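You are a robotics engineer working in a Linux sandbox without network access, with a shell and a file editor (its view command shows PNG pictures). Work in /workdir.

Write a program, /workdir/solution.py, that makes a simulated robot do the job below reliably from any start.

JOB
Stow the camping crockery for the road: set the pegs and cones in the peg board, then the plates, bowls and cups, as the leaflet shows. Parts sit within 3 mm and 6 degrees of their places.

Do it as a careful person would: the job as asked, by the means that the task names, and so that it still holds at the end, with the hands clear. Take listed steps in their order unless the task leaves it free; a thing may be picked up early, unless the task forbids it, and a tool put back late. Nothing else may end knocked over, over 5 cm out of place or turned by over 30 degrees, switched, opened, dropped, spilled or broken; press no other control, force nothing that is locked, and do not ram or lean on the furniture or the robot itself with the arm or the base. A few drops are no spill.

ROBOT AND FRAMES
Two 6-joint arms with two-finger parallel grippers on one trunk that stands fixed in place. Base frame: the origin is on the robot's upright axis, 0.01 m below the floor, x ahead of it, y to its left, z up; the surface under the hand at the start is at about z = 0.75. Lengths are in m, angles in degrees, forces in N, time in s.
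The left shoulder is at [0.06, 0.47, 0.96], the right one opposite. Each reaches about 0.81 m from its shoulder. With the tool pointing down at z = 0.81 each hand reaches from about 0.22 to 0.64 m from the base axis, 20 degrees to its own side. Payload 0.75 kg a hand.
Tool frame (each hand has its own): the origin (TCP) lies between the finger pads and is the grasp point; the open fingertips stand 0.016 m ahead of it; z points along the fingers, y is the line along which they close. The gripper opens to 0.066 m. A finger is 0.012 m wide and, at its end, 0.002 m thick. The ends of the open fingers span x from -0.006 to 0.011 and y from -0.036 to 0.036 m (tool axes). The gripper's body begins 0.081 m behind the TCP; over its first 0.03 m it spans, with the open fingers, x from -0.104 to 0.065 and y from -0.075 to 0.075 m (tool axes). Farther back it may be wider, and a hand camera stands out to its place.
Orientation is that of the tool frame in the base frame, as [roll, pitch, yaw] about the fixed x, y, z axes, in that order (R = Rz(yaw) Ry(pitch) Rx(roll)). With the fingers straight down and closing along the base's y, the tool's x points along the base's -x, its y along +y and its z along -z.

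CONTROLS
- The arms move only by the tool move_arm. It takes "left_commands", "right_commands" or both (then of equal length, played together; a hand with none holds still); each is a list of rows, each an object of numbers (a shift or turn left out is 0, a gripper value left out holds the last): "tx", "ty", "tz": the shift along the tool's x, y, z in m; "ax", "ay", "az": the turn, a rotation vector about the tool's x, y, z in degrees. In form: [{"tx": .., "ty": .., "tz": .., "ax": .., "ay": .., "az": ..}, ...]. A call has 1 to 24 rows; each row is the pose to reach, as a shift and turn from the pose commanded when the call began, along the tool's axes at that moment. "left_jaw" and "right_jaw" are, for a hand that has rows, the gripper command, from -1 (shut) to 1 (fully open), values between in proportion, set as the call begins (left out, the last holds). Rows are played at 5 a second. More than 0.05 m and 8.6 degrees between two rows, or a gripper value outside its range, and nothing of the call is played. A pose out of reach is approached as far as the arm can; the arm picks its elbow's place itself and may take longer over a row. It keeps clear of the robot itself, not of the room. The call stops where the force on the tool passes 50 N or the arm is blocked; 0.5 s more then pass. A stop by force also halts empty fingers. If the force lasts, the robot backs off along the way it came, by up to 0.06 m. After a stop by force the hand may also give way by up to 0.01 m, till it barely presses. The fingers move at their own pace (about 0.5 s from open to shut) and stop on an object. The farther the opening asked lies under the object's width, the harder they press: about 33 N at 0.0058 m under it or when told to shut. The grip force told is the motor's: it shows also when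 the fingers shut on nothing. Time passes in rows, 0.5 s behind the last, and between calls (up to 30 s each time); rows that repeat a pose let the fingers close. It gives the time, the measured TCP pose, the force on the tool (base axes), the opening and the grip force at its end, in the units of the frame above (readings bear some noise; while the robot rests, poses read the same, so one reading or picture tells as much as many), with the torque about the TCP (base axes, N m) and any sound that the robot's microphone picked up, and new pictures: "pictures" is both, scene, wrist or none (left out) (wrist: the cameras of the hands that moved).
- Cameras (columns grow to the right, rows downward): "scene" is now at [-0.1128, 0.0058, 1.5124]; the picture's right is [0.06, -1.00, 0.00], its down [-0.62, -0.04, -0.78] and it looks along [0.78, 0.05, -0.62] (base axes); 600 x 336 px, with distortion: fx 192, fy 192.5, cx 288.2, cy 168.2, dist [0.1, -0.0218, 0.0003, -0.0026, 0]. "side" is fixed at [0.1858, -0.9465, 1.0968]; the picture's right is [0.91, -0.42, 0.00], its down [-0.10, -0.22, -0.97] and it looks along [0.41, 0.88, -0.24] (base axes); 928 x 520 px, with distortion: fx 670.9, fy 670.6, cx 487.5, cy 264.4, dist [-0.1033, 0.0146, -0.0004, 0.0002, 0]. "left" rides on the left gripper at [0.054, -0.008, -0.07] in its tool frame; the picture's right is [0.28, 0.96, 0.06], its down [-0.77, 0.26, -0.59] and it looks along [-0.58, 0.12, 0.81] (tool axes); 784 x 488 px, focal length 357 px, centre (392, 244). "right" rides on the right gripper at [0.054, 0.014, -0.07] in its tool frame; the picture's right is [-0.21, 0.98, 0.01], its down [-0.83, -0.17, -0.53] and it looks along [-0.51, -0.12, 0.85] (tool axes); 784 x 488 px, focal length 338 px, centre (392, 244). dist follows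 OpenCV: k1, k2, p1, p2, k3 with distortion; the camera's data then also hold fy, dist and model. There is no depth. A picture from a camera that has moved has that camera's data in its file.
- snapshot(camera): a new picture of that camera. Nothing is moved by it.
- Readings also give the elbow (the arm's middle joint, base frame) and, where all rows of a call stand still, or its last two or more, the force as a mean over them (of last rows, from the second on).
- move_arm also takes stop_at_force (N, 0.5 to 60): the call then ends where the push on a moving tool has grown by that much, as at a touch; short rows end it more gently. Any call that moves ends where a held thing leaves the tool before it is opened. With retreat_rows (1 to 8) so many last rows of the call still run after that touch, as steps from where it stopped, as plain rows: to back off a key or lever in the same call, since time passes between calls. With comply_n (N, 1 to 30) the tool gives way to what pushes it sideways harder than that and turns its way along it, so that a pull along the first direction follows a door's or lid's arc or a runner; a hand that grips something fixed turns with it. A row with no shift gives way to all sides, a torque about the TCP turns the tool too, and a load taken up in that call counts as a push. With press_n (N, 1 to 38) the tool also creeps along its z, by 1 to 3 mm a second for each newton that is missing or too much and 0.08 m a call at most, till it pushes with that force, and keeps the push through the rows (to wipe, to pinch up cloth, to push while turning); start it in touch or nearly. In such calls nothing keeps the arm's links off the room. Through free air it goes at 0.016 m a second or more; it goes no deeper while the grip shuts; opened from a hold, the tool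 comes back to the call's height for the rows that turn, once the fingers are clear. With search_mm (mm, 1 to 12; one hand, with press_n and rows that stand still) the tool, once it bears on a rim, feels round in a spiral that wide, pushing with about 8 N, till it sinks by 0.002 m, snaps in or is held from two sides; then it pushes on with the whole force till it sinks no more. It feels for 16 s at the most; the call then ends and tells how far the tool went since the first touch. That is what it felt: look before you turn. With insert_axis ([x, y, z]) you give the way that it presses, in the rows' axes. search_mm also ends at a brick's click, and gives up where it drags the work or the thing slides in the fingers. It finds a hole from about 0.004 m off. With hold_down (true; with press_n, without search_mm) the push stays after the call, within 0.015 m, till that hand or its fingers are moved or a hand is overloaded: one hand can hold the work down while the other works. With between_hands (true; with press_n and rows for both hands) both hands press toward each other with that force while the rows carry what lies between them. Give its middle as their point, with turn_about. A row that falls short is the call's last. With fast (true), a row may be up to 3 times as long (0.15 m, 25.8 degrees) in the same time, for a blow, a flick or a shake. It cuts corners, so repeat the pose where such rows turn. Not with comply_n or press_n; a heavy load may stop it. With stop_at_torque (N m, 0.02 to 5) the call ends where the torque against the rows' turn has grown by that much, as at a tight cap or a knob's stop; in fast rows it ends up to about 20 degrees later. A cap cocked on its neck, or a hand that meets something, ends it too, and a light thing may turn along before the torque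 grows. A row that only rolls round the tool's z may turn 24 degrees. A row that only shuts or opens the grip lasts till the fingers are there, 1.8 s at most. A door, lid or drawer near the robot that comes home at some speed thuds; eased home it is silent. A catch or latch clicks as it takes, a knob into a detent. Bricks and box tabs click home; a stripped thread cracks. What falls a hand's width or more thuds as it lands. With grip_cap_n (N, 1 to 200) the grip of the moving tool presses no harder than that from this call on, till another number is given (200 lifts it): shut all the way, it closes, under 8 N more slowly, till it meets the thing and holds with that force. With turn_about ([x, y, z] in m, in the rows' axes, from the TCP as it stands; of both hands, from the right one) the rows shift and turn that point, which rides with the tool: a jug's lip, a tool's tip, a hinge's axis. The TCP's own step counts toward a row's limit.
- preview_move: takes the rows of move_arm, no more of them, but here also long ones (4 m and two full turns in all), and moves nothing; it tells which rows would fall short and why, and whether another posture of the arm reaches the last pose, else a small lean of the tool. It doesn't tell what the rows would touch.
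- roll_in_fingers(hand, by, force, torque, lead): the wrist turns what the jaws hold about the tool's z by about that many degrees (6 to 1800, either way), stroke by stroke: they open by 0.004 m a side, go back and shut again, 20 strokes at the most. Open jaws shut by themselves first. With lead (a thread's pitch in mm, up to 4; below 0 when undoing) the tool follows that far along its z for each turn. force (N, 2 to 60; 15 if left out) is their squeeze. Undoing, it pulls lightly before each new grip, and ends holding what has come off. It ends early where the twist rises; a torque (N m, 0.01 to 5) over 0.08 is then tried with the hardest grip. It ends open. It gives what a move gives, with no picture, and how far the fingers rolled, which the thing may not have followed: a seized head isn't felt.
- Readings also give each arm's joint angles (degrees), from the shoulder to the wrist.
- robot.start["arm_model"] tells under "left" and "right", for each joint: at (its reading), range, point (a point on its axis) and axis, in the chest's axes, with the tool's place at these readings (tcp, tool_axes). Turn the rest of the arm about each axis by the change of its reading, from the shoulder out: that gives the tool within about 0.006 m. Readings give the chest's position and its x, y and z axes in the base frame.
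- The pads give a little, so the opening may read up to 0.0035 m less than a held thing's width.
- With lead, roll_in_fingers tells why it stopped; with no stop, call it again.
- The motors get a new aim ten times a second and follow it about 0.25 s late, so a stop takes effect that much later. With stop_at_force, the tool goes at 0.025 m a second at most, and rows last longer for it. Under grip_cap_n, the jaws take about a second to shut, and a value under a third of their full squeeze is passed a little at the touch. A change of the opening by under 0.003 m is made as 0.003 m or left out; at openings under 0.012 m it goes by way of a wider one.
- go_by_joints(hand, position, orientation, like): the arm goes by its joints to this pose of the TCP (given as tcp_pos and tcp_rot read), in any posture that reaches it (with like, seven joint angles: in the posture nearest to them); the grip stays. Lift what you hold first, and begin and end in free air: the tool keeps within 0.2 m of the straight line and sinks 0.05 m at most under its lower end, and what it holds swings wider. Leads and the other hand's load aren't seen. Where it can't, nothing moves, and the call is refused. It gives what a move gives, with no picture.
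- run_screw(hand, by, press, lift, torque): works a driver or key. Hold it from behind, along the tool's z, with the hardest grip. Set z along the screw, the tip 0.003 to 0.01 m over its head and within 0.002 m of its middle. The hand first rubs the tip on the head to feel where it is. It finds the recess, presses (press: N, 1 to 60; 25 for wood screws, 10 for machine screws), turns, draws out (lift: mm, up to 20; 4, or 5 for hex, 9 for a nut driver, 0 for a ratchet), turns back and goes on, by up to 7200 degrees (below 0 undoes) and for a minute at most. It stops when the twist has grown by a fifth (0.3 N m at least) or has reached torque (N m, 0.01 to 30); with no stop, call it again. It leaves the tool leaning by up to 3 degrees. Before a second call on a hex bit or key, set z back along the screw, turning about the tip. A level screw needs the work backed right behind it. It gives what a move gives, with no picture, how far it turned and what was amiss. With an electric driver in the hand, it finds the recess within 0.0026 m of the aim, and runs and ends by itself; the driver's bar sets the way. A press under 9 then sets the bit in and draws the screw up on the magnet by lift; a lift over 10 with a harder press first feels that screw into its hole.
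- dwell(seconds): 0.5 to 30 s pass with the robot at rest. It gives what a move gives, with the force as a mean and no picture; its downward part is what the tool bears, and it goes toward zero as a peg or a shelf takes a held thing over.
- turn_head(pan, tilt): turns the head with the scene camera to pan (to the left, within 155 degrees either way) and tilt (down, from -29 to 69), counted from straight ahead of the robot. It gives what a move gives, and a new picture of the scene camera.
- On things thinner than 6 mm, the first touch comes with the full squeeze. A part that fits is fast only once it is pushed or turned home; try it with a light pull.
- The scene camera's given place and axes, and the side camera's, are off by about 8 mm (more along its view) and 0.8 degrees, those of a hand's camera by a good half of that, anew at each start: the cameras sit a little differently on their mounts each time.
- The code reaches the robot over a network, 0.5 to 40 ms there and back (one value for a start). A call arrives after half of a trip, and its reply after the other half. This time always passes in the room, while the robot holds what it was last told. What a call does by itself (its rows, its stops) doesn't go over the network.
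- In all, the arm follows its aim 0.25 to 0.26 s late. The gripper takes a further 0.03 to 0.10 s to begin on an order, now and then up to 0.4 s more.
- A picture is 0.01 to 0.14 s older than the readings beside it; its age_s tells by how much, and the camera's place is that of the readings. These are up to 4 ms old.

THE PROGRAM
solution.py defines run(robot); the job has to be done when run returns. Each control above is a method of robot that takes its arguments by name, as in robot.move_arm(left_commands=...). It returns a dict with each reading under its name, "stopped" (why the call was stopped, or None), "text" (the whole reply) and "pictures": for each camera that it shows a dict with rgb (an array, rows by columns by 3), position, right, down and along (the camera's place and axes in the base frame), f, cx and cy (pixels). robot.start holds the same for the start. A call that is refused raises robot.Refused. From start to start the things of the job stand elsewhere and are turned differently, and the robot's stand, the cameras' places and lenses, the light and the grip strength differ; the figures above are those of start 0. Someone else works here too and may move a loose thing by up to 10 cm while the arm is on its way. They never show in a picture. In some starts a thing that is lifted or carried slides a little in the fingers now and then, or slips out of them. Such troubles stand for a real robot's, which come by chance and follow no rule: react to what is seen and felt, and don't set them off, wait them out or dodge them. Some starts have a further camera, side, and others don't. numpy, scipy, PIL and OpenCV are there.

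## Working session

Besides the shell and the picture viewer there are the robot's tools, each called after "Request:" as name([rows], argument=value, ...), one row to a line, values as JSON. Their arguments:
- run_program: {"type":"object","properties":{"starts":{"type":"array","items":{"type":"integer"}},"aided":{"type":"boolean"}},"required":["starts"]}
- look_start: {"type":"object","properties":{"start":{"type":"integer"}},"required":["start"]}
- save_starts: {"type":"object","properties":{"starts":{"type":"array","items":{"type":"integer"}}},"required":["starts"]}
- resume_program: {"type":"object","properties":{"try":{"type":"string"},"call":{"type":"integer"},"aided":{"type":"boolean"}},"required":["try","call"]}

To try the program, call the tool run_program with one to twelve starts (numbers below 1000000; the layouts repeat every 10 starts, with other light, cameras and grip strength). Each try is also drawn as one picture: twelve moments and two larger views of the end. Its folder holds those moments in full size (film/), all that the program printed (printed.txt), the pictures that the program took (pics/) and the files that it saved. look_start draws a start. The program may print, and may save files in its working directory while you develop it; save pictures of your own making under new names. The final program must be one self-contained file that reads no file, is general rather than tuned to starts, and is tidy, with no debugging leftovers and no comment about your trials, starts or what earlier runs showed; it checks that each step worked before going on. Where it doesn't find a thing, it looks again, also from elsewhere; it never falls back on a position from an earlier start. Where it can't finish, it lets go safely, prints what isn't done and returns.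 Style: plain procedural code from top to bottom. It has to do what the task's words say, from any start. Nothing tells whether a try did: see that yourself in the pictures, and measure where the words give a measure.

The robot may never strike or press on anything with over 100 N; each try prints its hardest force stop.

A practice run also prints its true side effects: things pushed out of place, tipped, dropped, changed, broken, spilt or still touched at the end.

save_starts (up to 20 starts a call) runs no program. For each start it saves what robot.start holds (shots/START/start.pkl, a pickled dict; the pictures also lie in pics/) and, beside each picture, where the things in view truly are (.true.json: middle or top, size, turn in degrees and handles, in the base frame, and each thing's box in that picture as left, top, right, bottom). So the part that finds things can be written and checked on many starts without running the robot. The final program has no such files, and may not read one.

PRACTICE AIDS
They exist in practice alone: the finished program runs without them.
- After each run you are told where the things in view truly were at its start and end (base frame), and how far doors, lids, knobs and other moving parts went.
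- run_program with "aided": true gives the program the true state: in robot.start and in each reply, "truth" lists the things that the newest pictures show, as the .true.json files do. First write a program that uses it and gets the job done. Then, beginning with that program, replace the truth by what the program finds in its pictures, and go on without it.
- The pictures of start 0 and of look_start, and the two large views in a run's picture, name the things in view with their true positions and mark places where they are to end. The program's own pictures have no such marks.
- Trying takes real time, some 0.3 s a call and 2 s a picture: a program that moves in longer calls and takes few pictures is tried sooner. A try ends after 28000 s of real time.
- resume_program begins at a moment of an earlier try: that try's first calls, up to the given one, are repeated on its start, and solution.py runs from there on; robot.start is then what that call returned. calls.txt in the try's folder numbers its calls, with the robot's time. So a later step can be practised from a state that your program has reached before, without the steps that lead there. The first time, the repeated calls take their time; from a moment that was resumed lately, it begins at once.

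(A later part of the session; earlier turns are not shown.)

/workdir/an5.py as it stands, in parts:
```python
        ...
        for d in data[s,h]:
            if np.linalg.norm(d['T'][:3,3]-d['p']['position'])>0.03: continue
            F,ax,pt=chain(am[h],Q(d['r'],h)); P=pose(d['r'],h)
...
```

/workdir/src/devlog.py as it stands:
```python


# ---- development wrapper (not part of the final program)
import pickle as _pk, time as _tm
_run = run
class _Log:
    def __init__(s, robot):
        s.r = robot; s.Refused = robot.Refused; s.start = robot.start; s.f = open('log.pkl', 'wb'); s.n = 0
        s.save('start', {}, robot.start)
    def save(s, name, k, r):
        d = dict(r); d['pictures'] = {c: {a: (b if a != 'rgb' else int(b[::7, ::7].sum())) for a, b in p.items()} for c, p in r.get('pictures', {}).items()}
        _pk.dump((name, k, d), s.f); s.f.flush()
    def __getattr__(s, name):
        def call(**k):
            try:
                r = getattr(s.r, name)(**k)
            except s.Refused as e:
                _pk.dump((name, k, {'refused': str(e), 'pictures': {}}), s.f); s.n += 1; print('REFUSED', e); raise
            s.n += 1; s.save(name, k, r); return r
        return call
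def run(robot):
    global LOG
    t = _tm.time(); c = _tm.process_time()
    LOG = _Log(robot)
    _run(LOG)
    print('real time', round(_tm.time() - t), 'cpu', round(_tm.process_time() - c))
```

```bash
cd /workdir; cat > src/a_head.py <<'EOF'
"""Stow the camping crockery: pegs, cones, plates, bowls and cups, as the leaflet shows."""
from types import SimpleNamespace as Record

import cv2
import numpy as np
from scipy.optimize import least_squares
from scipy.spatial.transform import Rotation

MM = 0.001
DEG = np.pi / 180
UP = np.array([0.0, 0.0, 1.0])
norm, inv = np.linalg.norm, np.linalg.inv

# The kit at its nominal size; its true scale is measured on the board.
TABLE_Z = 0.75
PITCH = 0.055
BOARD_HALF = np.array([0.12, 0.175])
BOARD_THICKNESS = 0.018
HOLE_RADIUS = 0.0043
HOLES = [(col, row) for row in range(4) for col in range(6)]

# The hand, in the tool frame; a finger's y is counted from its pad.
OPENING = 0.066
HAND_LENGTH = 0.2
REACH = 0.594
FINGER_END = MM * np.array([[8.44, 0.05, 16.26], [-1.53, 0.05, 16.26], [8.44, 1.52, 16.26], [-1.53, 1.52, 16.26],
                            [15.69, 3.33, -20], [-7.89, 3.33, -20], [15.69, 17.61, -20], [-7.89, 17.61, -20]])
FINGER_ROOT = np.r_[FINGER_END[4:], MM * np.array([[33, 7, -55], [33, 30, -55], [-16, 7, -66], [-16, 30, -66]])]


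class Trouble(Exception):
    """A step could not be done."""


# ---------------------------------------------------------------- geometry

def unit(v):
    return v / np.maximum(norm(v, axis=-1, keepdims=True), 1e-12)


def rotation(vector):
    return cv2.Rodrigues(np.asarray(vector, float))[0]


def rotation_vector(matrix):
    return Rotation.from_matrix(matrix[:3, :3]).as_rotvec()


def frame(position=(0, 0, 0), axes=np.eye(3)):
    pose = np.eye(4)
    pose[:3, :3], pose[:3, 3] = axes, position
    return pose


def small_move(six):
    return frame(six[:3], rotation(six[3:]))


def as_six(pose):
    return np.r_[pose[:3, 3], rotation_vector(pose)]


def turn_about(point, vector):
    axes = rotation(vector)
    return frame(point - axes @ point, axes)


def shifted(pose, by):
    return frame(by) @ pose


def transform(pose, points):
    return points @ pose[:3, :3].T + pose[:3, 3]


def heading(angle):
    return np.array([np.cos(angle), np.sin(angle), 0.0])


def tool_pose(position, azimuth, tilt, roll=0.0):
    """Fingers down, then leaning toward the azimuth by tilt and rolled about themselves."""
    return frame(position, rotation(UP * azimuth) @ rotation([0, np.pi - tilt, 0]) @ rotation(UP * roll))


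def between(a, b, part):
    turn = rotation(part * rotation_vector(inv(a) @ b))
    return frame(a[:3, 3] + part * (b[:3, 3] - a[:3, 3]), a[:3, :3] @ turn)


def turn_onto(a, b):
    """The shortest rotation vector that takes direction a to direction b."""
    cross = np.cross(a, b)
    return unit(cross) * np.arctan2(norm(cross), a @ b)
EOF
cat > src/b_arm.py <<'EOF'


# ---------------------------------------------------------------- arms

JOINTS = [0, 1, 3, 4, 5, 6]
SAG = DEG * np.array([0, -0.95, -0.2, 0, -0.15, 0])
FRICTION = DEG * np.array([0.1, 0.9, 0.3, 0.2, 0.2, 0.2])
LAG_NOISE = DEG * np.array([0.07, 0.2, 0.3, 0.25, 0.2, 0.25])
LAG_DOUBT = DEG * np.array([0.05, 0.25, 0.25, 0.15, 0.2, 0.1, 0.04, 0.2, 0.12, 0.06, 0.08, 0.06])
COMMAND_DOUBT = np.array([0.005, 0.005, 0.008, 0.01, 0.01, 0.01])


def make_arm(start, name):
    model = start['arm_model'][name]
    chest = np.array(start['chest position'])
    arm = Record(name=name, side=1 if name == 'left' else -1,
                 axes=unit(np.array(model['axis'])[JOINTS]), points=np.array(model['point'])[JOINTS] + chest,
                 rest=DEG * np.array(model['at'])[JOINTS], limits=DEG * np.array(model['range'])[JOINTS],
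                 tool=frame(model['tcp'] + chest, Rotation.from_matrix(np.array(model['tool_axes']).T).as_matrix()),
                 offsets=np.zeros(6), base_shift=np.zeros(3), lag=np.r_[SAG, FRICTION], way=np.zeros(6),
                 doubt=np.diag(np.r_[COMMAND_DOUBT, LAG_DOUBT] ** 2), held=None, sightings=[], finger_edges=None)
    arm.shoulder = arm.points[1]
    read_arm(arm, start)
    arm.command = shifted(arm.reading, 0.006 * UP)
    arm.mount = arm.given_mount = inv(arm.reading) @ camera_frame(start['pictures'][name])
    return arm


def forward(arm, joints):
    """The tool's pose, its Jacobian and the joints' places."""
    pose, axes, points = np.eye(4), [], []
    for axis, point, angle in zip(arm.axes, arm.points, joints - arm.rest):
        axes.append(pose[:3, :3] @ axis)
        points.append(transform(pose, point))
        pose = pose @ turn_about(point, axis * angle)
    pose, axes, points = pose @ arm.tool, np.array(axes), np.array(points)
    return pose, np.r_[np.cross(axes, pose[:3, 3] - points).T, axes.T], points


def pose_error(goal, pose):
    return np.r_[goal[:3, 3] - pose[:3, 3], rotation_vector(goal[:3, :3] @ pose[:3, :3].T)]


def true_pose(arm, joints):
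    return shifted(forward(arm, joints + arm.offsets)[0], arm.base_shift)


def joints_for(arm, goal, near):
    """The joint readings at which the tool truly stands at the goal."""
    goal, joints = shifted(goal, -arm.base_shift), near + arm.offsets
    for _ in range(40):
        pose, jacobian, _ = forward(arm, joints)
        step = np.linalg.solve(jacobian.T @ jacobian + 1e-5 * np.eye(6), jacobian.T @ pose_error(goal, pose))
        joints = joints + step * min(1, 0.3 / max(np.abs(step).max(), 1e-9))
        if np.abs(step).max() < 1e-4:
            break
    return joints - arm.offsets


def wrist_offset(arm, pose):
    return pose[:3, 3] - HAND_LENGTH * pose[:3, 2] - arm.shoulder - arm.base_shift


def within_reach(arm, pose, reach=REACH):
    """The pose, drawn level toward the shoulder as far as needed."""
    wrist = wrist_offset(arm, pose)
    excess = norm(wrist[:2]) - np.sqrt(max(reach ** 2 - wrist[2] ** 2, 0.04))
    return shifted(pose, -max(excess, 0) * unit(wrist * [1, 1, 0]))


def bearing(arm, point):
    return np.arctan2(point[1] - arm.shoulder[1], point[0] - arm.shoulder[0])


def read_arm(arm, reply):
    axes = Rotation.from_euler('xyz', reply[arm.name + '_tcp_rot'], degrees=True).as_matrix()
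    arm.reading = frame(reply[arm.name + '_tcp_pos'], axes)
    joints = DEG * np.array(reply[arm.name + '_joint angles'])[JOINTS]
    pose, jacobian, _ = forward(arm, joints)
    weighted = jacobian.T * np.array([30, 30, 30, 1, 1, 1])
    arm.joints = joints + np.linalg.solve(weighted @ jacobian + np.eye(6), weighted @ pose_error(arm.reading, pose))
    arm.pose = true_pose(arm, arm.joints)
    arm.gap, arm.squeeze = reply[arm.name + '_finger_gap'], reply[arm.name + '_gripper_force']
    arm.force = np.array(reply[arm.name + '_wrist_force'])


def lag_terms(arm, joints, way):
    """The matrix that turns sag and friction into how far each joint's command has to lead it."""
    pose, _, points = forward(arm, joints)
    out = heading(bearing(arm, points[4]))
    weight = np.ones(6)
    weight[1] = np.array([0.8, 1.02, 0.43]) @ (np.array([points[2], points[4], pose[:3, 3]]) - arm.shoulder) @ out
    return np.c_[np.diag(weight), np.diag(weight * way)]


def learn_lag(arm, commanded, moved):
    """Kalman update of the commanded pose, which no reading tells, and of sag and friction."""
    jacobian = forward(arm, commanded)[1]
    terms = lag_terms(arm, arm.joints, arm.way)
    model = np.c_[-np.linalg.solve(jacobian.T @ jacobian + 1e-5 * np.eye(6), jacobian.T), terms][moved]
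    surprise = (commanded - arm.joints - terms @ arm.lag)[moved]
    arm.doubt = arm.doubt + np.diag(np.r_[0.02 * COMMAND_DOUBT, 0.2 * LAG_DOUBT[:6], 0.05 * LAG_DOUBT[6:]] ** 2)
    spread = model @ arm.doubt @ model.T + np.diag(LAG_NOISE[moved] ** 2)
    if surprise @ np.linalg.solve(spread, surprise) > 60:
        arm.doubt[:6, :6] += np.diag(COMMAND_DOUBT ** 2)
        return
    gain = arm.doubt @ model.T @ inv(spread)
    change = gain @ surprise
    arm.doubt = arm.doubt - gain @ model @ arm.doubt
    arm.command = frame(arm.command[:3, 3] + change[:3], rotation(change[3:6]) @ arm.command[:3, :3])
    arm.lag = arm.lag + change[6:]


def send(w, arm, commands, **options):
    """One call of move_arm through the given commanded poses; tells why it stopped, if it did."""
    rows = [as_six(inv(arm.command) @ command) / [1, 1, 1, DEG, DEG, DEG] for command in commands]
    rows = [dict(zip(('tx', 'ty', 'tz', 'ax', 'ay', 'az'), map(float, row))) for row in rows]
    reply = w.robot.move_arm(**{arm.name + '_commands': rows}, **options)
    for each in w.arms:
        read_arm(each, reply)
    arm.command = commands[-1]
    if reply['stopped']:
        print('STOP', LOG.n, reply['stopped'])  #DEV
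        arm.command = arm.reading
        arm.doubt[:6, :6] += np.diag((2 * COMMAND_DOUBT) ** 2)
    if 'sound' in reply['text']: print('SOUND', LOG.n, [l for l in reply['text'].split('\n') if 'sound' in l])  #DEV
    return reply['stopped']


def eased(a, b, pace):
    """Poses from a to b, at most pace apart, that begin and end gently."""
    length = max(norm(b[:3, 3] - a[:3, 3]), min(pace, 0.035) * norm(rotation_vector(inv(a) @ b)) / (6 * DEG), 1e-6)
    count = 1
    while True:
        steps = np.minimum(pace, 0.002 * 2.7 ** np.minimum(np.arange(count) + 0.5, np.arange(count)[::-1]))
        if steps.sum() >= length:
            return [between(a, b, part) for part in np.cumsum(steps) / steps.sum()]
        count += 1


def follow(w, arm, path, push=None, free=True):
    """Play a path of joint readings, each joint's command leading by its friction and by the wanted push."""
    commands, before = [], arm.joints
    for index, joints in enumerate(path):
        step = joints - (path[index - 1] if index else before)
        way = np.clip(arm.way + step / (0.02 * DEG), -1, 1)
        slack = [joints - step] if abs(way[1] - arm.way[1]) > 0.5 and np.abs(step).max() < DEG else []
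        arm.way = way
        for goal in slack + [joints]:
            commanded = goal + lag_terms(arm, goal, way) @ arm.lag
            if push is not None:
                commanded += SOFTNESS * (forward(arm, goal)[1][:3].T @ push) * min(1, (index + 1) / min(3, len(path)))
            last, command = commands[-1] if commands else arm.command, forward(arm, commanded)[0]
            change = as_six(inv(last) @ command)
            parts = int(max(norm(change[:3]) / 0.048, norm(change[3:]) / (8 * DEG))) + 1
            commands += [between(last, command, (k + 1) / parts) for k in range(parts)]
    for first in range(0, len(commands), 24):
        stopped = send(w, arm, commands[first:first + 24])
        if stopped:
            return stopped
    moved = (np.abs(arm.way) > 0.99) & (np.abs(np.array(path) - before).max(0) > 0.1 * DEG)
    if free and moved.any():
        learn_lag(arm, commanded, moved)
    return None


def move(w, arm, *goals, pace=0.035, **options):
    """Take the tool in straight lines through the goals."""
    path, pose = [arm.joints], arm.pose
    for goal in goals:
        for step in eased(pose, goal, pace):
            path.append(joints_for(arm, within_reach(arm, step, REACH + 0.006), path[-1]))
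        pose = goal
    return follow(w, arm, path[1:], **options)


def set_jaw(w, arm, opening, rows=3, **options):
    jaw = float(np.clip(2 * opening / OPENING - 1, -1, 1))
    return send(w, arm, [arm.command] * rows, **{arm.name + '_jaw': jaw}, **options)


def park(w, arm):
    move(w, arm, tool_pose([0.3, 0.5 * arm.side, 1.05], 0, 0))
EOF
cat > src/c_see.py <<'EOF'


# ---------------------------------------------------------------- pictures

def camera_frame(picture):
    axes = Rotation.from_matrix(np.c_[picture['right'], picture['down'], picture['along']]).as_matrix()
    return frame(picture['position'], axes)


def project(view, points, pose=None):
    pose = view.pose if pose is None else pose
    local = (points - pose[:3, 3]) @ pose[:3, :3]
    return local[..., :2] / np.maximum(local[..., 2:], 1e-3) * view.f + view.centre


def on_level(view, pixels, height):
    rays = np.c_[(pixels - view.centre) / view.f, np.ones(len(pixels))] @ view.pose[:3, :3].T
    return view.pose[:3, 3] + rays * (height - view.pose[2, 3]) / np.minimum(rays[:, 2:], -1e-3)


def sample(image, pixels, outside=0):
    """The image's values at pixel positions given in an array of any shape."""
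    flat = np.clip(pixels.reshape(-1, 2), -9, 9999).astype(np.float32)
    padded = np.r_[flat, np.zeros((1024 - len(flat) % 1024, 2), np.float32)].reshape(-1, 1024, 2)
    values = cv2.remap(image, padded, None, cv2.INTER_LINEAR, borderValue=(outside,) * 4)
    return values.reshape((-1,) + image.shape[2:])[:len(flat)].reshape(pixels.shape[:-1] + image.shape[2:])


def finger_points(points, gap, side):
    return (points + [0, gap / 2, 0]) * [1, side, 1]


def fill_hull(mask, pixels, value):
    cv2.fillConvexPoly(mask, cv2.convexHull(np.clip(pixels, -20000, 20000).round().astype(np.int32)), value)


def hand_view(arm, picture):
    view = Record(arm=arm, rgb=picture['rgb'].astype(np.float32), f=picture['f'], joints=arm.joints,
                  centre=np.array([picture['cx'], picture['cy']]) - 0.5, pose=arm.pose @ arm.mount, maps={})
    clear = np.ones(view.rgb.shape[:2], np.float32)
    for side in (-1, 1):
        for part in (FINGER_END, FINGER_ROOT):
            fill_hull(clear, project(view, finger_points(part, arm.gap, side), arm.mount), 0)
    view.clear = cv2.erode(clear, np.ones((7, 7)), borderValue=0)
    return view


def snapshot(w, arm):
    return hand_view(arm, w.robot.snapshot(camera=arm.name)['pictures'][arm.name])


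def find_edges(image, pixels, normals, reach):
    """How far along each normal the strongest nearby edge lies, and its strength."""
    steps = np.arange(-reach - 1.5, reach + 1.6, 0.5)
    line = pixels[:, None] + steps[:, None] * normals[:, None]
    along = normals[:, None, ::-1] * [1, -1]
    profile = sum(sample(image, line + k * along) for k in (-1.2, 0, 1.2)) / 3
    slope = norm((profile[:, 3:] - profile[:, :-3]).reshape(len(pixels), len(steps) - 3, -1), axis=2) / 1.5
    places = (steps[3:] + steps[:-3])[1:-1] / 2
    before, here, after = slope[:, :-2], slope[:, 1:-1], slope[:, 2:]
    peaks = here * ((here >= before) & (here > after))
    best = np.arange(len(pixels)), np.argmax(np.sqrt(peaks) * (1 - 0.6 * (places / reach) ** 2), axis=1)
    bend = np.minimum(before[best] - 2 * here[best] + after[best], -1e-6)
    return places[best[1]] + np.clip(0.25 * (before[best] - after[best]) / bend, -0.25, 0.25), peaks[best]


def pixel_motion(view, points, shifts):
    """How the points' pixels move (points, 2, ways) when they are shifted in several ways (points, ways, 3)."""
    local = ((points - view.pose[:3, 3]) @ view.pose[:3, :3])[:, None]
    change = shifts @ view.pose[:3, :3]
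    depth = np.maximum(local[..., 2:], 1e-3)
    return (view.f * (change[..., :2] - local[..., :2] * change[..., 2:] / depth) / depth).transpose(0, 2, 1)


def rigid_shifts(points, pivot, axes=np.eye(3)):
    """The points' shifts for a unit move along, and a unit turn about, each of the axes (rows)."""
    return np.concatenate([np.broadcast_to(axes, (len(points), 3, 3)), np.cross(axes, (points - pivot)[:, None])], 1)


# ---------------------------------------------------------------- the board and calibration

def hole_places(board, scale, holes=HOLES):
    holes = np.array(holes, float)
    return transform(board, PITCH * scale * np.c_[holes[:, 1] - 1.5, 2.5 - holes[:, 0], np.zeros(len(holes))])


def hole_place(w, hole):
    return hole_places(w.board, w.scale, [hole])[0]


def dark_spots(view, height):
    """The centres of hole-sized dark spots in wood at the given height."""
    red = cv2.GaussianBlur(view.rgb[:, :, 0], (0, 0), 0.7)
    around = cv2.morphologyEx(red, cv2.MORPH_CLOSE, np.ones((45, 45)))
    contours, _ = cv2.findContours((red < 0.62 * around).astype(np.uint8), cv2.RETR_LIST, cv2.CHAIN_APPROX_NONE)
    spots = []
    for contour in contours:
        x, y, width, tall = cv2.boundingRect(contour)
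        box = np.s_[max(y - 3, 0):y + tall + 3, max(x - 3, 0):x + width + 3]
        if not 7 <= len(contour) <= 220 or view.clear[box].mean() < 0.9 or min(x, y) < 3:
            continue
        patch = view.rgb[box]
        ring = np.r_[patch[0], patch[-1], patch[:, 0], patch[:, -1]]
        wood = np.median(ring, axis=0)
        if wood[0] < 1.1 * wood[2] or wood[1] < 0.45 * wood[0] or ring[:, 0].min() < 0.7 * wood[0]:
            continue
        if cv2.contourArea(contour) < 0.85 * cv2.contourArea(cv2.convexHull(contour)) - 2:
            continue
        darkness = np.clip((0.8 - red[box] / wood[0]) / 0.3, 0, 1)
        moments = cv2.moments(darkness)
        if moments['m00'] < 5:
            continue
        pixel = np.array([moments['m10'], moments['m01']]) / moments['m00'] + [x - 3, y - 3]
        corners = on_level(view, pixel + np.array([[0, 0], [1, 0], [0, 1]]), height)
        area = moments['m00'] * norm(np.cross(corners[1] - corners[0], corners[2] - corners[0]))
        if 0.5 < area / (np.pi * HOLE_RADIUS ** 2) < 2.2:
            spots.append(pixel)
    return np.array(spots).reshape(-1, 2)


def whole_grid(view, spots, height):
    """Number the spots as holes where they span all rows and columns: (hole indices, pixels) or None."""
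    if len(spots) < 9:
        return None
    places, best = on_level(view, spots, height)[:, :2], None
    for seed in places:
        steps = [places[np.argmin(norm(places - seed - step, axis=1))] - seed for step in ([0, -PITCH], [PITCH, 0])]
        if max(norm(steps[0] - [0, -PITCH]), norm(steps[1] - [PITCH, 0])) > 0.6 * PITCH or abs(np.linalg.det(steps)) < 1e-3:
            continue
        cells = (places - seed) @ inv(steps)
        for span in (1.5, 2.5, 3.5, 5.5, 5.5):
            good = (norm(cells - cells.round(), axis=1) < 0.17) & (np.abs(cells).max(1) < span)
            mapping = np.linalg.lstsq(np.c_[places, np.ones(len(places))][good], cells[good].round(), rcond=None)[0]
            cells = places @ mapping[:2] + mapping[2]
        cells = (cells[good].round() - cells[good].round().min(0)).astype(int)
        if tuple(cells.max(0)) == (5, 3) and good.sum() >= 9 and (best is None or good.sum() > len(best[0])):
            best = cells[:, 0] + 6 * cells[:, 1], spots[good]
    return best


def fit_camera(view, points, pixels, doubt):
    """The camera pose that shows the points at the pixels, what they tell of it, and the misfits."""
    fitted, total = Record(**vars(view)), np.zeros(6)
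    prior = np.diag(np.repeat([doubt, doubt / 0.25], 3) ** -2.0)
    for round_ in range(7):
        misfit = pixels - project(fitted, points)
        slopes = -pixel_motion(fitted, points, rigid_shifts(points, fitted.pose[:3, 3], fitted.pose[:3, :3].T))
        weights = 1 / (0.25 ** 2 + (norm(misfit, axis=1) ** 2 / 4 if round_ > 1 else np.zeros(len(points))))
        told = np.einsum('n,nai,naj->ij', weights, slopes, slopes)
        total += np.linalg.solve(told + prior, np.einsum('n,nai,na->i', weights, slopes, misfit) - prior @ total)
        fitted.pose = view.pose @ small_move(total)
    return fitted.pose, told, norm(pixels - project(fitted, points), axis=1)


def near_grid(w, view, spots, slack):
    """Pair spots with holes that are expected within slack of them: (hole indices, pixels) or None."""
    if len(spots) < 2:
        return None
    holes = hole_places(w.board, w.scale)
    gaps = (holes[None] - on_level(view, spots, w.board[2, 3])[:, None])[..., :2]
    shifts = gaps[norm(gaps, axis=2) < slack]
    if len(shifts) < 2:
        return None
    width = max(0.003, slack / 3)
    shift = shifts[np.argmax(np.exp(-(norm(shifts[:, None] - shifts, axis=2) / width) ** 2).sum(1))]
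    distances = norm(gaps - shift, axis=2) / width
    for limit in (6, 3, 1.5):
        good, nearest = distances.min(1) < 1, distances.argmin(1)
        if good.sum() < 2:
            return None
        pose = fit_camera(view, holes[nearest[good]], spots[good], slack / 3)[0]
        distances = norm(project(view, holes, pose)[None] - spots[:, None], axis=2) / limit
    good = distances.min(1) < 1
    return (distances.argmin(1)[good], spots[good]) if good.sum() >= 2 else None


def find_finger_edges(arm, views):
    """Points on the open fingers' outline, where they are seen, and the outline's normals."""
    brightest = np.max([view.rgb.mean(2) for view in views], axis=0)
    points, normals = [], []
    for side in (-1, 1):
        corners = finger_points(FINGER_END, OPENING, side)
        for a, b, first, last in ((0, 1, 0.3, 0.7), (1, 5, 0.12, 0.55), (2, 6, 0.1, 0.5)):
            along = unit(np.diff(project(views[0], corners[[a, b]], arm.mount), axis=0)[0])
            points += [corners[a] + part * (corners[b] - corners[a]) for part in np.linspace(first, last, 6)]
            normals += [[along[1], -along[0]]] * 6
    points, normals = np.array(points), np.array(normals)
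    pixels = project(views[0], points, arm.mount)
    offsets, strengths = find_edges(brightest, pixels, normals, 14)
    good = strengths > 0.5 * np.median(strengths)
    return points[good], (pixels + offsets[:, None] * normals)[good], normals[good]


CALIBRATION_DOUBT = np.r_[DEG * np.array([1.2, 0.3, 0.3, 3, 1.5, 3]), [0.003, 0.003, 0.005], [0.5 * DEG] * 3, [0.002] * 3]


def calibrate(w):
    """Fit the board's place and scale, the joints' zero errors and the cameras' mounts to all sightings."""
    def adopt(x):
        w.board, w.scale = frame(x[:3], rotation(UP * x[3])), x[4]
        for arm, own in zip(w.arms, x[5:].reshape(2, -1) * CALIBRATION_DOUBT):
            arm.offsets, arm.mount, arm.base_shift = own[:6], arm.given_mount @ small_move(own[6:12]), own[12:]

    def misfit(x):
        adopt(x)
        parts = [x[5:], [(x[2] - TABLE_Z - BOARD_THICKNESS) / 0.01, (x[4] - 1) / 0.06]]
        for arm in w.arms:
            for seen in arm.sightings:
                camera = w.board @ frame(seen.on_board[:3, 3] * w.scale, seen.on_board[:3, :3])
                parts.append(seen.weight @ as_six(inv(camera) @ true_pose(arm, seen.view.joints) @ arm.mount))
            if arm.finger_edges:
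                points, pixels, normals = arm.finger_edges
                parts.append(((project(arm.sightings[0].view, points, arm.mount) - pixels) * normals).sum(1))
        return np.concatenate(parts)

    fit = least_squares(misfit, w.calibration, loss='soft_l1', f_scale=3, x_scale='jac', max_nfev=15)
    w.calibration = fit.x
    w.fit = fit  #DEV
    adopt(fit.x)
    for arm in w.arms:
        arm.pose = true_pose(arm, arm.joints)


def sight_board(w, arm, view):
    """Add a picture of the board to the calibration, if its holes can be told apart."""
    spots = dark_spots(view, w.board[2, 3])
    match = whole_grid(view, spots, w.board[2, 3])
    if match is None and arm.sightings:
        match = near_grid(w, view, spots, 0.024)
    if match is None or len(match[0]) < 5:
        print('no match', arm.name, len(spots))  #DEV
        return
    pose, told, misfit = fit_camera(view, hole_places(w.board, w.scale)[match[0]], match[1], 0.1)
    if np.median(misfit) < 0.6:
        on_board = inv(w.board) @ pose
        on_board[:3, 3] /= w.scale
        spread = inv(told + 100 * np.eye(6)) + np.diag(np.repeat([0.25 * MM, 0.05 * DEG], 3) ** 2)
        arm.sightings.append(Record(view=view, on_board=on_board, weight=np.linalg.cholesky(inv(spread)).T))
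        calibrate(w)
    print('sight', arm.name, len(spots), len(match[0]), 'misfit %.2f' % np.median(misfit), 'off', as_six(inv(view.pose) @ pose) / [MM, MM, MM, DEG, DEG, DEG])  #DEV


# Camera stations for the survey: x and outward y from the board's middle, z, azimuth inward, tilt, roll.
STATIONS = [(-0.16, 0.13, 1.05, 10, 0, 0), (-0.20, 0.14, 0.98, 30, 22, 0), (-0.10, 0.06, 0.90, 40, 25, 0),
            (-0.17, 0.02, 0.95, 5, 15, 0), (-0.03, 0.20, 0.98, 65, 10, 20), (-0.13, 0.27, 1.04, 15, -10, 0),
            (-0.12, 0.11, 1.00, 20, 5, -60), (0.0, 0.24, 1.04, 15, 5, 0)]


def survey(w, arm):
    """Look at the board and at this arm's side of the table from several stations, calibrating on the way."""
    views = []
    for x, y, z, azimuth, tilt, roll in STATIONS:
        position = [w.board[0, 3] + x, w.board[1, 3] + arm.side * y, z]
        move(w, arm, within_reach(arm, tool_pose(position, -arm.side * azimuth * DEG, tilt * DEG, arm.side * roll * DEG), 0.58))
        views.append(snapshot(w, arm))
        sight_board(w, arm, views[-1])
    if len(arm.sightings) < 3:
        raise Trouble('the peg board was not found')
    for _ in range(2):
        arm.finger_edges = find_finger_edges(arm, views)
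        calibrate(w)
    return views
EOF
cat > src/t1.py <<'EOF'


def run(robot):
    np.set_printoptions(suppress=True, precision=2, linewidth=200)
    w = Record(robot=robot, arms=[make_arm(robot.start, name) for name in ('left', 'right')], scale=1.0,
               board=frame([0.51, 0, TABLE_Z + BOARD_THICKNESS]))
    w.calibration = np.r_[w.board[:3, 3], 0, 1, np.zeros(30)]
    for arm in w.arms: park(w, arm)
    robot.turn_head(pan=0, tilt=48)
    for arm in w.arms:
        survey(w, arm)
        if arm.side < 0:
            move(w, arm, within_reach(arm, tool_pose([0.58, -0.17, 0.95], 15 * DEG, 30 * DEG))); snapshot(w, arm)
            move(w, arm, within_reach(arm, tool_pose([0.62, -0.15, 0.89], 20 * DEG, 42 * DEG))); snapshot(w, arm)
            move(w, arm, within_reach(arm, tool_pose([0.5, -0.2, 1.0], 20 * DEG, 20 * DEG)))
        move(w, arm, tool_pose([0.3, 0.33 * arm.side, 0.88], -20 * DEG * arm.side, 35 * DEG)); snapshot(w, arm)
        park(w, arm)
    print('board', w.calibration[:5] * [1000, 1000, 1000, 1 / DEG, 100], 'cost', w.fit.cost, len(w.fit.fun))
    for arm, own in zip(w.arms, w.calibration[5:].reshape(2, -1) * CALIBRATION_DOUBT):
        print(own[:6] / DEG, own[6:9] / MM, own[9:12] / DEG, own[12:] / MM, 'lag', arm.lag / DEG)
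    for arm, holes in zip(w.arms, ([(2, 3), (0, 1)], [(4, 3), (3, 0)])):
        for hole in holes:
            p = hole_place(w, hole) + UP * 0.06
            T = tool_pose(p, bearing(arm, p), (48 if hole[1] == 3 else 30) * DEG)
            B = rotation(UP * bearing(arm, p))
            move(w, arm, shifted(T, UP * 0.08), T)
            out = [(arm.pose[:3, 3] - T[:3, 3]) @ B / MM]
            for i in range(2):
                move(w, arm, T); out.append((arm.pose[:3, 3] - T[:3, 3]) @ B / MM)
            for i in range(2):
                T = shifted(T, -UP * 0.007)
                move(w, arm, T, pace=0.003); out.append((arm.pose[:3, 3] - T[:3, 3]) @ B / MM)
            T = shifted(T, UP * 0.02)
            move(w, arm, T, pace=0.005); out.append((arm.pose[:3, 3] - T[:3, 3]) @ B / MM)
            print('acc', arm.name[0], '%.3f' % norm(wrist_offset(arm, T)), *np.round(out, 1))
            move(w, arm, shifted(T, UP * 0.08))
        park(w, arm)
EOF
cat > build.sh <<'EOF'
#!/bin/bash
# development build: parts + given main + logging wrapper
cd /workdir; cat src/[a-h]_*.py "$@" src/devlog.py > solution.py; python3 -m py_compile solution.py
EOF
chmod +x build.sh
python3 - <<'EOF'
s=open('/workdir/src/devlog.py').read()
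s=s.replace("    _run(LOG)\n","""    import contextlib, traceback
    with open('out.txt', 'w', buffering=1) as f, contextlib.redirect_stdout(f):
        np.set_printoptions(suppress=True, precision=2, linewidth=200)
        _run(LOG)
    print(''.join(open('out.txt').readlines()[-2:])[-300:], end='')
""")
open('/workdir/src/devlog.py','w').write(s)
EOF
./build.sh src/t1.py
```

```text
(no output)
```

Request:
run_program(starts=[1,2,7,9])

```text
start 1: the program ran to its end; ended at 150 s after 78 calls; force stops 0; side effects: none; picture: runs/008_start1/film.png
truly, at the start (base frame, m): 
truly, at the end (base frame, m): 
acc r 0.460 [0.2 0.6 2.7] [0.1 0.6 1.2] [0.1 0.6 1.2] [0.1 1.6 1. ] [0.3 2.3 0.5] [-0.2 -0.3  0.3]
acc r 0.432 [ 2.2 -0.6  2.6] [ 1.3 -0.2  0.8] [-0.3 -0.7 -0.3] [-0.6 -0.7 -0.5] [ 0.5 -0.9  1.6] [-1.2  0.  -2.3]
real time 90 cpu 7

start 2: the program ran to its end; ended at 152 s after 78 calls; force stops 0; side effects: none; picture: runs/008_start2/film.png
truly, at the start (base frame, m): 
truly, at the end (base frame, m): 
acc r 0.482 [1.5 0.9 3.8] [0.8 1.1 1. ] [-0.4  0.6 -0.7] [-0.1 -0.2 -0. ] [-0.3  0.5 -1. ] [-1.   1.6 -1.8]
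acc r 0.449 [-0.9  1.8 -0.7] [-0.   1.3 -0.5] [1.8 1.6 1.6] [1.5 0.3 0. ] [ 0.2 -1.  -0.4] [ 1.3 -1.3 -0.5]
real time 89 cpu 7

start 7: the program ran to its end; ended at 153 s after 78 calls; force stops 0; side effects: none; picture: runs/008_start7/film.png
truly, at the start (base frame, m): 
truly, at the end (base frame, m): 
acc r 0.493 [2.1 0.7 3.4] [1.4 1.4 1.4] [-0.9  0.8 -1.2] [-0.1  0.5 -3.2] [-0.   0.3 -1. ] [ 0.5  0.4 -0.5]
acc r 0.465 [2.4 1.4 3.1] [-0.1 -0.2  0.2] [-0.3 -0.2 -0.5] [ 0.8 -0.7  1.1] [1.4 0.  2.3] [-0.4  0.2 -0.3]
real time 92 cpu 8

start 9: the program ran to its end; ended at 151 s after 78 calls; force stops 0; side effects: none; picture: runs/008_start9/film.png
truly, at the start (base frame, m): 
truly, at the end (base frame, m): 
acc r 0.472 [ 0.4  0.4 -0.4] [ 0.4  0.7 -0.4] [-0.4  0.6 -0.3] [ 0.6 -1.9  1.4] [ 0.4 -1.9  1.8] [  0.4  -1.8 -18.2]
acc r 0.446 [-3.3 -1.4 -4.6] [-2.9 -0.3 -0.2] [-0.7 -0.4 -0.1] [-1.  -0.5 -0.3] [-0.1 -0.7  0.5] [-0.9 -0.3 -1.1]
real time 104 cpu 8
```

```bash
cd /workdir; cat runs/008_start1/out.txt; for s in 2 7 9; do grep -v ^sight runs/008_start$s/out.txt; done
```

```text
no match left 13
no match left 15
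no match left 16
sight left 16 16 misfit 0.10 off [21.73  2.04 15.38 -2.45  3.97 -2.15]
sight left 22 21 misfit 0.10 off [-13.42  -3.68  -4.09   2.37   1.12   0.52]
no match left 2
sight left 11 8 misfit 0.19 off [-2.06 -3.73 -1.09 -0.26 -0.18 -0.14]
sight left 11 9 misfit 0.08 off [-0.77  0.24 -0.42 -0.07 -0.09  0.02]
sight right 17 16 misfit 0.10 off [ 1.59  5.81  6.02  2.01  0.57 -0.72]
sight right 20 20 misfit 0.08 off [-1.04 -0.12  2.94  0.03 -0.24  0.28]
sight right 20 20 misfit 0.12 off [-0.25  0.6   0.06 -0.   -0.05 -0.02]
sight right 21 20 misfit 0.10 off [ 0.1  -0.25  0.22  0.    0.03 -0.07]
sight right 23 23 misfit 0.12 off [-0.58 -0.13 -0.24 -0.03 -0.14 -0.04]
sight right 7 7 misfit 0.08 off [-0.38 -0.93  0.03 -0.03  0.03  0.09]
sight right 12 12 misfit 0.10 off [-0.7  -0.45  0.24 -0.06  0.13  0.11]
sight right 11 9 misfit 0.05 off [ 0.19  0.68 -0.53  0.02 -0.02  0.02]
board [502.07 -54.26 764.93  -6.65 105.45] cost 142.86784079220615 176
[ 1.    0.03  0.19 -2.78  0.29 -1.3 ] [-1.55 -2.61 -4.56] [ 0.62  0.18 -0.77] [-0.29 -0.5  -0.49] lag [-0.03 -1.47 -0.24  0.06  0.08 -0.15  0.11  1.06  0.39  0.18  0.25  0.19]
[-0.76 -0.12  0.16  1.92  1.04 -0.97] [-0.83 -3.85  2.8 ] [ 0.01 -0.68  0.14] [0.29 0.5  0.61] lag [-0.04 -1.06  0.04 -0.19 -0.18  0.07  0.15  0.86  0.3   0.18  0.19  0.18]
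acc l 0.585 [ 0.   0.6 -0.1] [0.8 2.2 3.1] [-1.   2.7 -5.7] [-1.   0.4 -4.2] [3.1 1.5 4.5] [-0.   1.4  0.8]
acc l 0.474 [-0.3  1.9  0.4] [-0.6 -0.  -0.5] [1.3 0.5 1.2] [0.5 1.4 0.9] [-0.   0.7 -0.2] [-0.  -0.7  0.3]
acc r 0.460 [0.2 0.6 2.7] [0.1 0.6 1.2] [0.1 0.6 1.2] [0.1 1.6 1. ] [0.3 2.3 0.5] [-0.2 -0.3  0.3]
acc r 0.432 [ 2.2 -0.6  2.6] [ 1.3 -0.2  0.8] [-0.3 -0.7 -0.3] [-0.6 -0.7 -0.5] [ 0.5 -0.9  1.6] [-1.2  0.  -2.3]
no match left 14
no match left 16
no match right 1
board [514.46 -42.11 758.    -4.14 103.59] cost 201.26975681883968 182
[-0.14  0.02 -0.14 -0.65  0.61  0.18] [4.79 4.99 2.39] [-0.12  0.36 -0.1 ] [-0.04  0.23  0.25] lag [ 0.1  -1.32 -0.31 -0.21 -0.05  0.06  0.16  0.91  0.36  0.19  0.19  0.16]
[-0.37  0.05 -0.5   2.14 -0.64 -0.81] [2.17 6.34 3.32] [ 0.49  0.25 -0.36] [ 0.04 -0.23  0.13] lag [ 0.17 -1.11 -0.3   0.01  0.02  0.17  0.16  0.88  0.44  0.16  0.27  0.18]
acc l 0.582 [ 1.1 -3.   2.6] [-0.1  0.8 -0.4] [-0.6 -1.1  0.1] [-1.4  0.1 -5.1] [-1.3  0.3 -2.3] [ 0.4 -0.2  1.4]
acc l 0.472 [2.9 0.1 2.3] [0.9 0.3 1. ] [ 0.6 -0.8  0.7] [ 1.9 -1.4  3.1] [ 1.1 -0.2  1.6] [0.  0.2 0.2]
acc r 0.482 [1.5 0.9 3.8] [0.8 1.1 1. ] [-0.4  0.6 -0.7] [-0.1 -0.2 -0. ] [-0.3  0.5 -1. ] [-1.   1.6 -1.8]
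acc r 0.449 [-0.9  1.8 -0.7] [-0.   1.3 -0.5] [1.8 1.6 1.6] [1.5 0.3 0. ] [ 0.2 -1.  -0.4] [ 1.3 -1.3 -0.5]
no match left 4
board [518.   -25.63 756.37  -4.68 101.77] cost 174.13835500650424 194
[-0.97 -0.12  0.06  1.63  0.91  3.38] [-0.9  -0.13 -4.03] [-0.16 -0.16 -0.37] [ 0.19  0.01 -0.3 ] lag [-0.08 -1.41 -0.33  0.04  0.17 -0.02  0.17  1.04  0.39  0.17  0.23  0.23]
[ 0.16 -0.07  0.25  0.54 -1.25 -1.45] [-4.02 -1.51  0.92] [-0.28 -0.88 -0.09] [-0.19 -0.01  0.74] lag [-0.05 -0.92  0.36 -0.15 -0.42  0.15  0.13  0.86  0.32  0.21  0.27  0.21]
acc l 0.573 [ 0.7 -0.5  0.6] [0.9 1.4 1.5] [-0.1 -1.1  1.9] [1.2 1.1 0.4] [-1.   0.1 -3. ] [-1.3  0.7  0.6]
acc l 0.467 [0.9 2.  1.2] [ 0.4  0.3 -0.1] [-0.4  0.3 -0.8] [ 0.5 -0.2 -0.1] [ 1.1 -0.5  1.8] [ 1.1 -0.5  0.1]
acc r 0.493 [2.1 0.7 3.4] [1.4 1.4 1.4] [-0.9  0.8 -1.2] [-0.1  0.5 -3.2] [-0.   0.3 -1. ] [ 0.5  0.4 -0.5]
acc r 0.465 [2.4 1.4 3.1] [-0.1 -0.2  0.2] [-0.3 -0.2 -0.5] [ 0.8 -0.7  1.1] [1.4 0.  2.3] [-0.4  0.2 -0.3]
no match left 15
no match left 8
no match left 13
board [499.43 -34.58 746.57  -3.51  96.21] cost 1764.4304516901786 177
[ -1.02  -1.62   1.51  -0.72  -0.2  -11.04] [-18.19 -54.49 -29.84] [ 0.09  6.16 -7.91] [ 0.63 -5.41 19.93] lag [-0.12 -1.48 -0.62  0.15  0.1  -0.04  0.17  1.    0.43  0.17  0.26  0.19]
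[ 4.15  0.33 -0.31  0.44  0.66  2.01] [ 3.09 -0.54 -8.99] [-0.2   0.08  0.08] [-0.63  5.41 -9.34] lag [-0.06 -1.25 -0.18 -0.04 -0.04  0.16  0.12  0.95  0.39  0.19  0.3   0.2 ]
acc l 0.558 [-0.2 -1.4  1.5] [0.8 0.4 1.6] [0.4 1.3 1.1] [4.1 2.  8.2] [ 5.2  1.5 14.8] [-1.8 -1.3 -3.9]
acc l 0.457 [-0.   1.5 -0.3] [-0.6  1.2 -0.2] [-0.4  1.4 -0. ] [4.2 1.2 6.5] [ 6.5  1.2 13.3] [-2.1 -1.  -5. ]
acc r 0.472 [ 0.4  0.4 -0.4] [ 0.4  0.7 -0.4] [-0.4  0.6 -0.3] [ 0.6 -1.9  1.4] [ 0.4 -1.9  1.8] [  0.4  -1.8 -18.2]
acc r 0.446 [-3.3 -1.4 -4.6] [-2.9 -0.3 -0.2] [-0.7 -0.4 -0.1] [-1.  -0.5 -0.3] [-0.1 -0.7  0.5] [-0.9 -0.3 -1.1]
```

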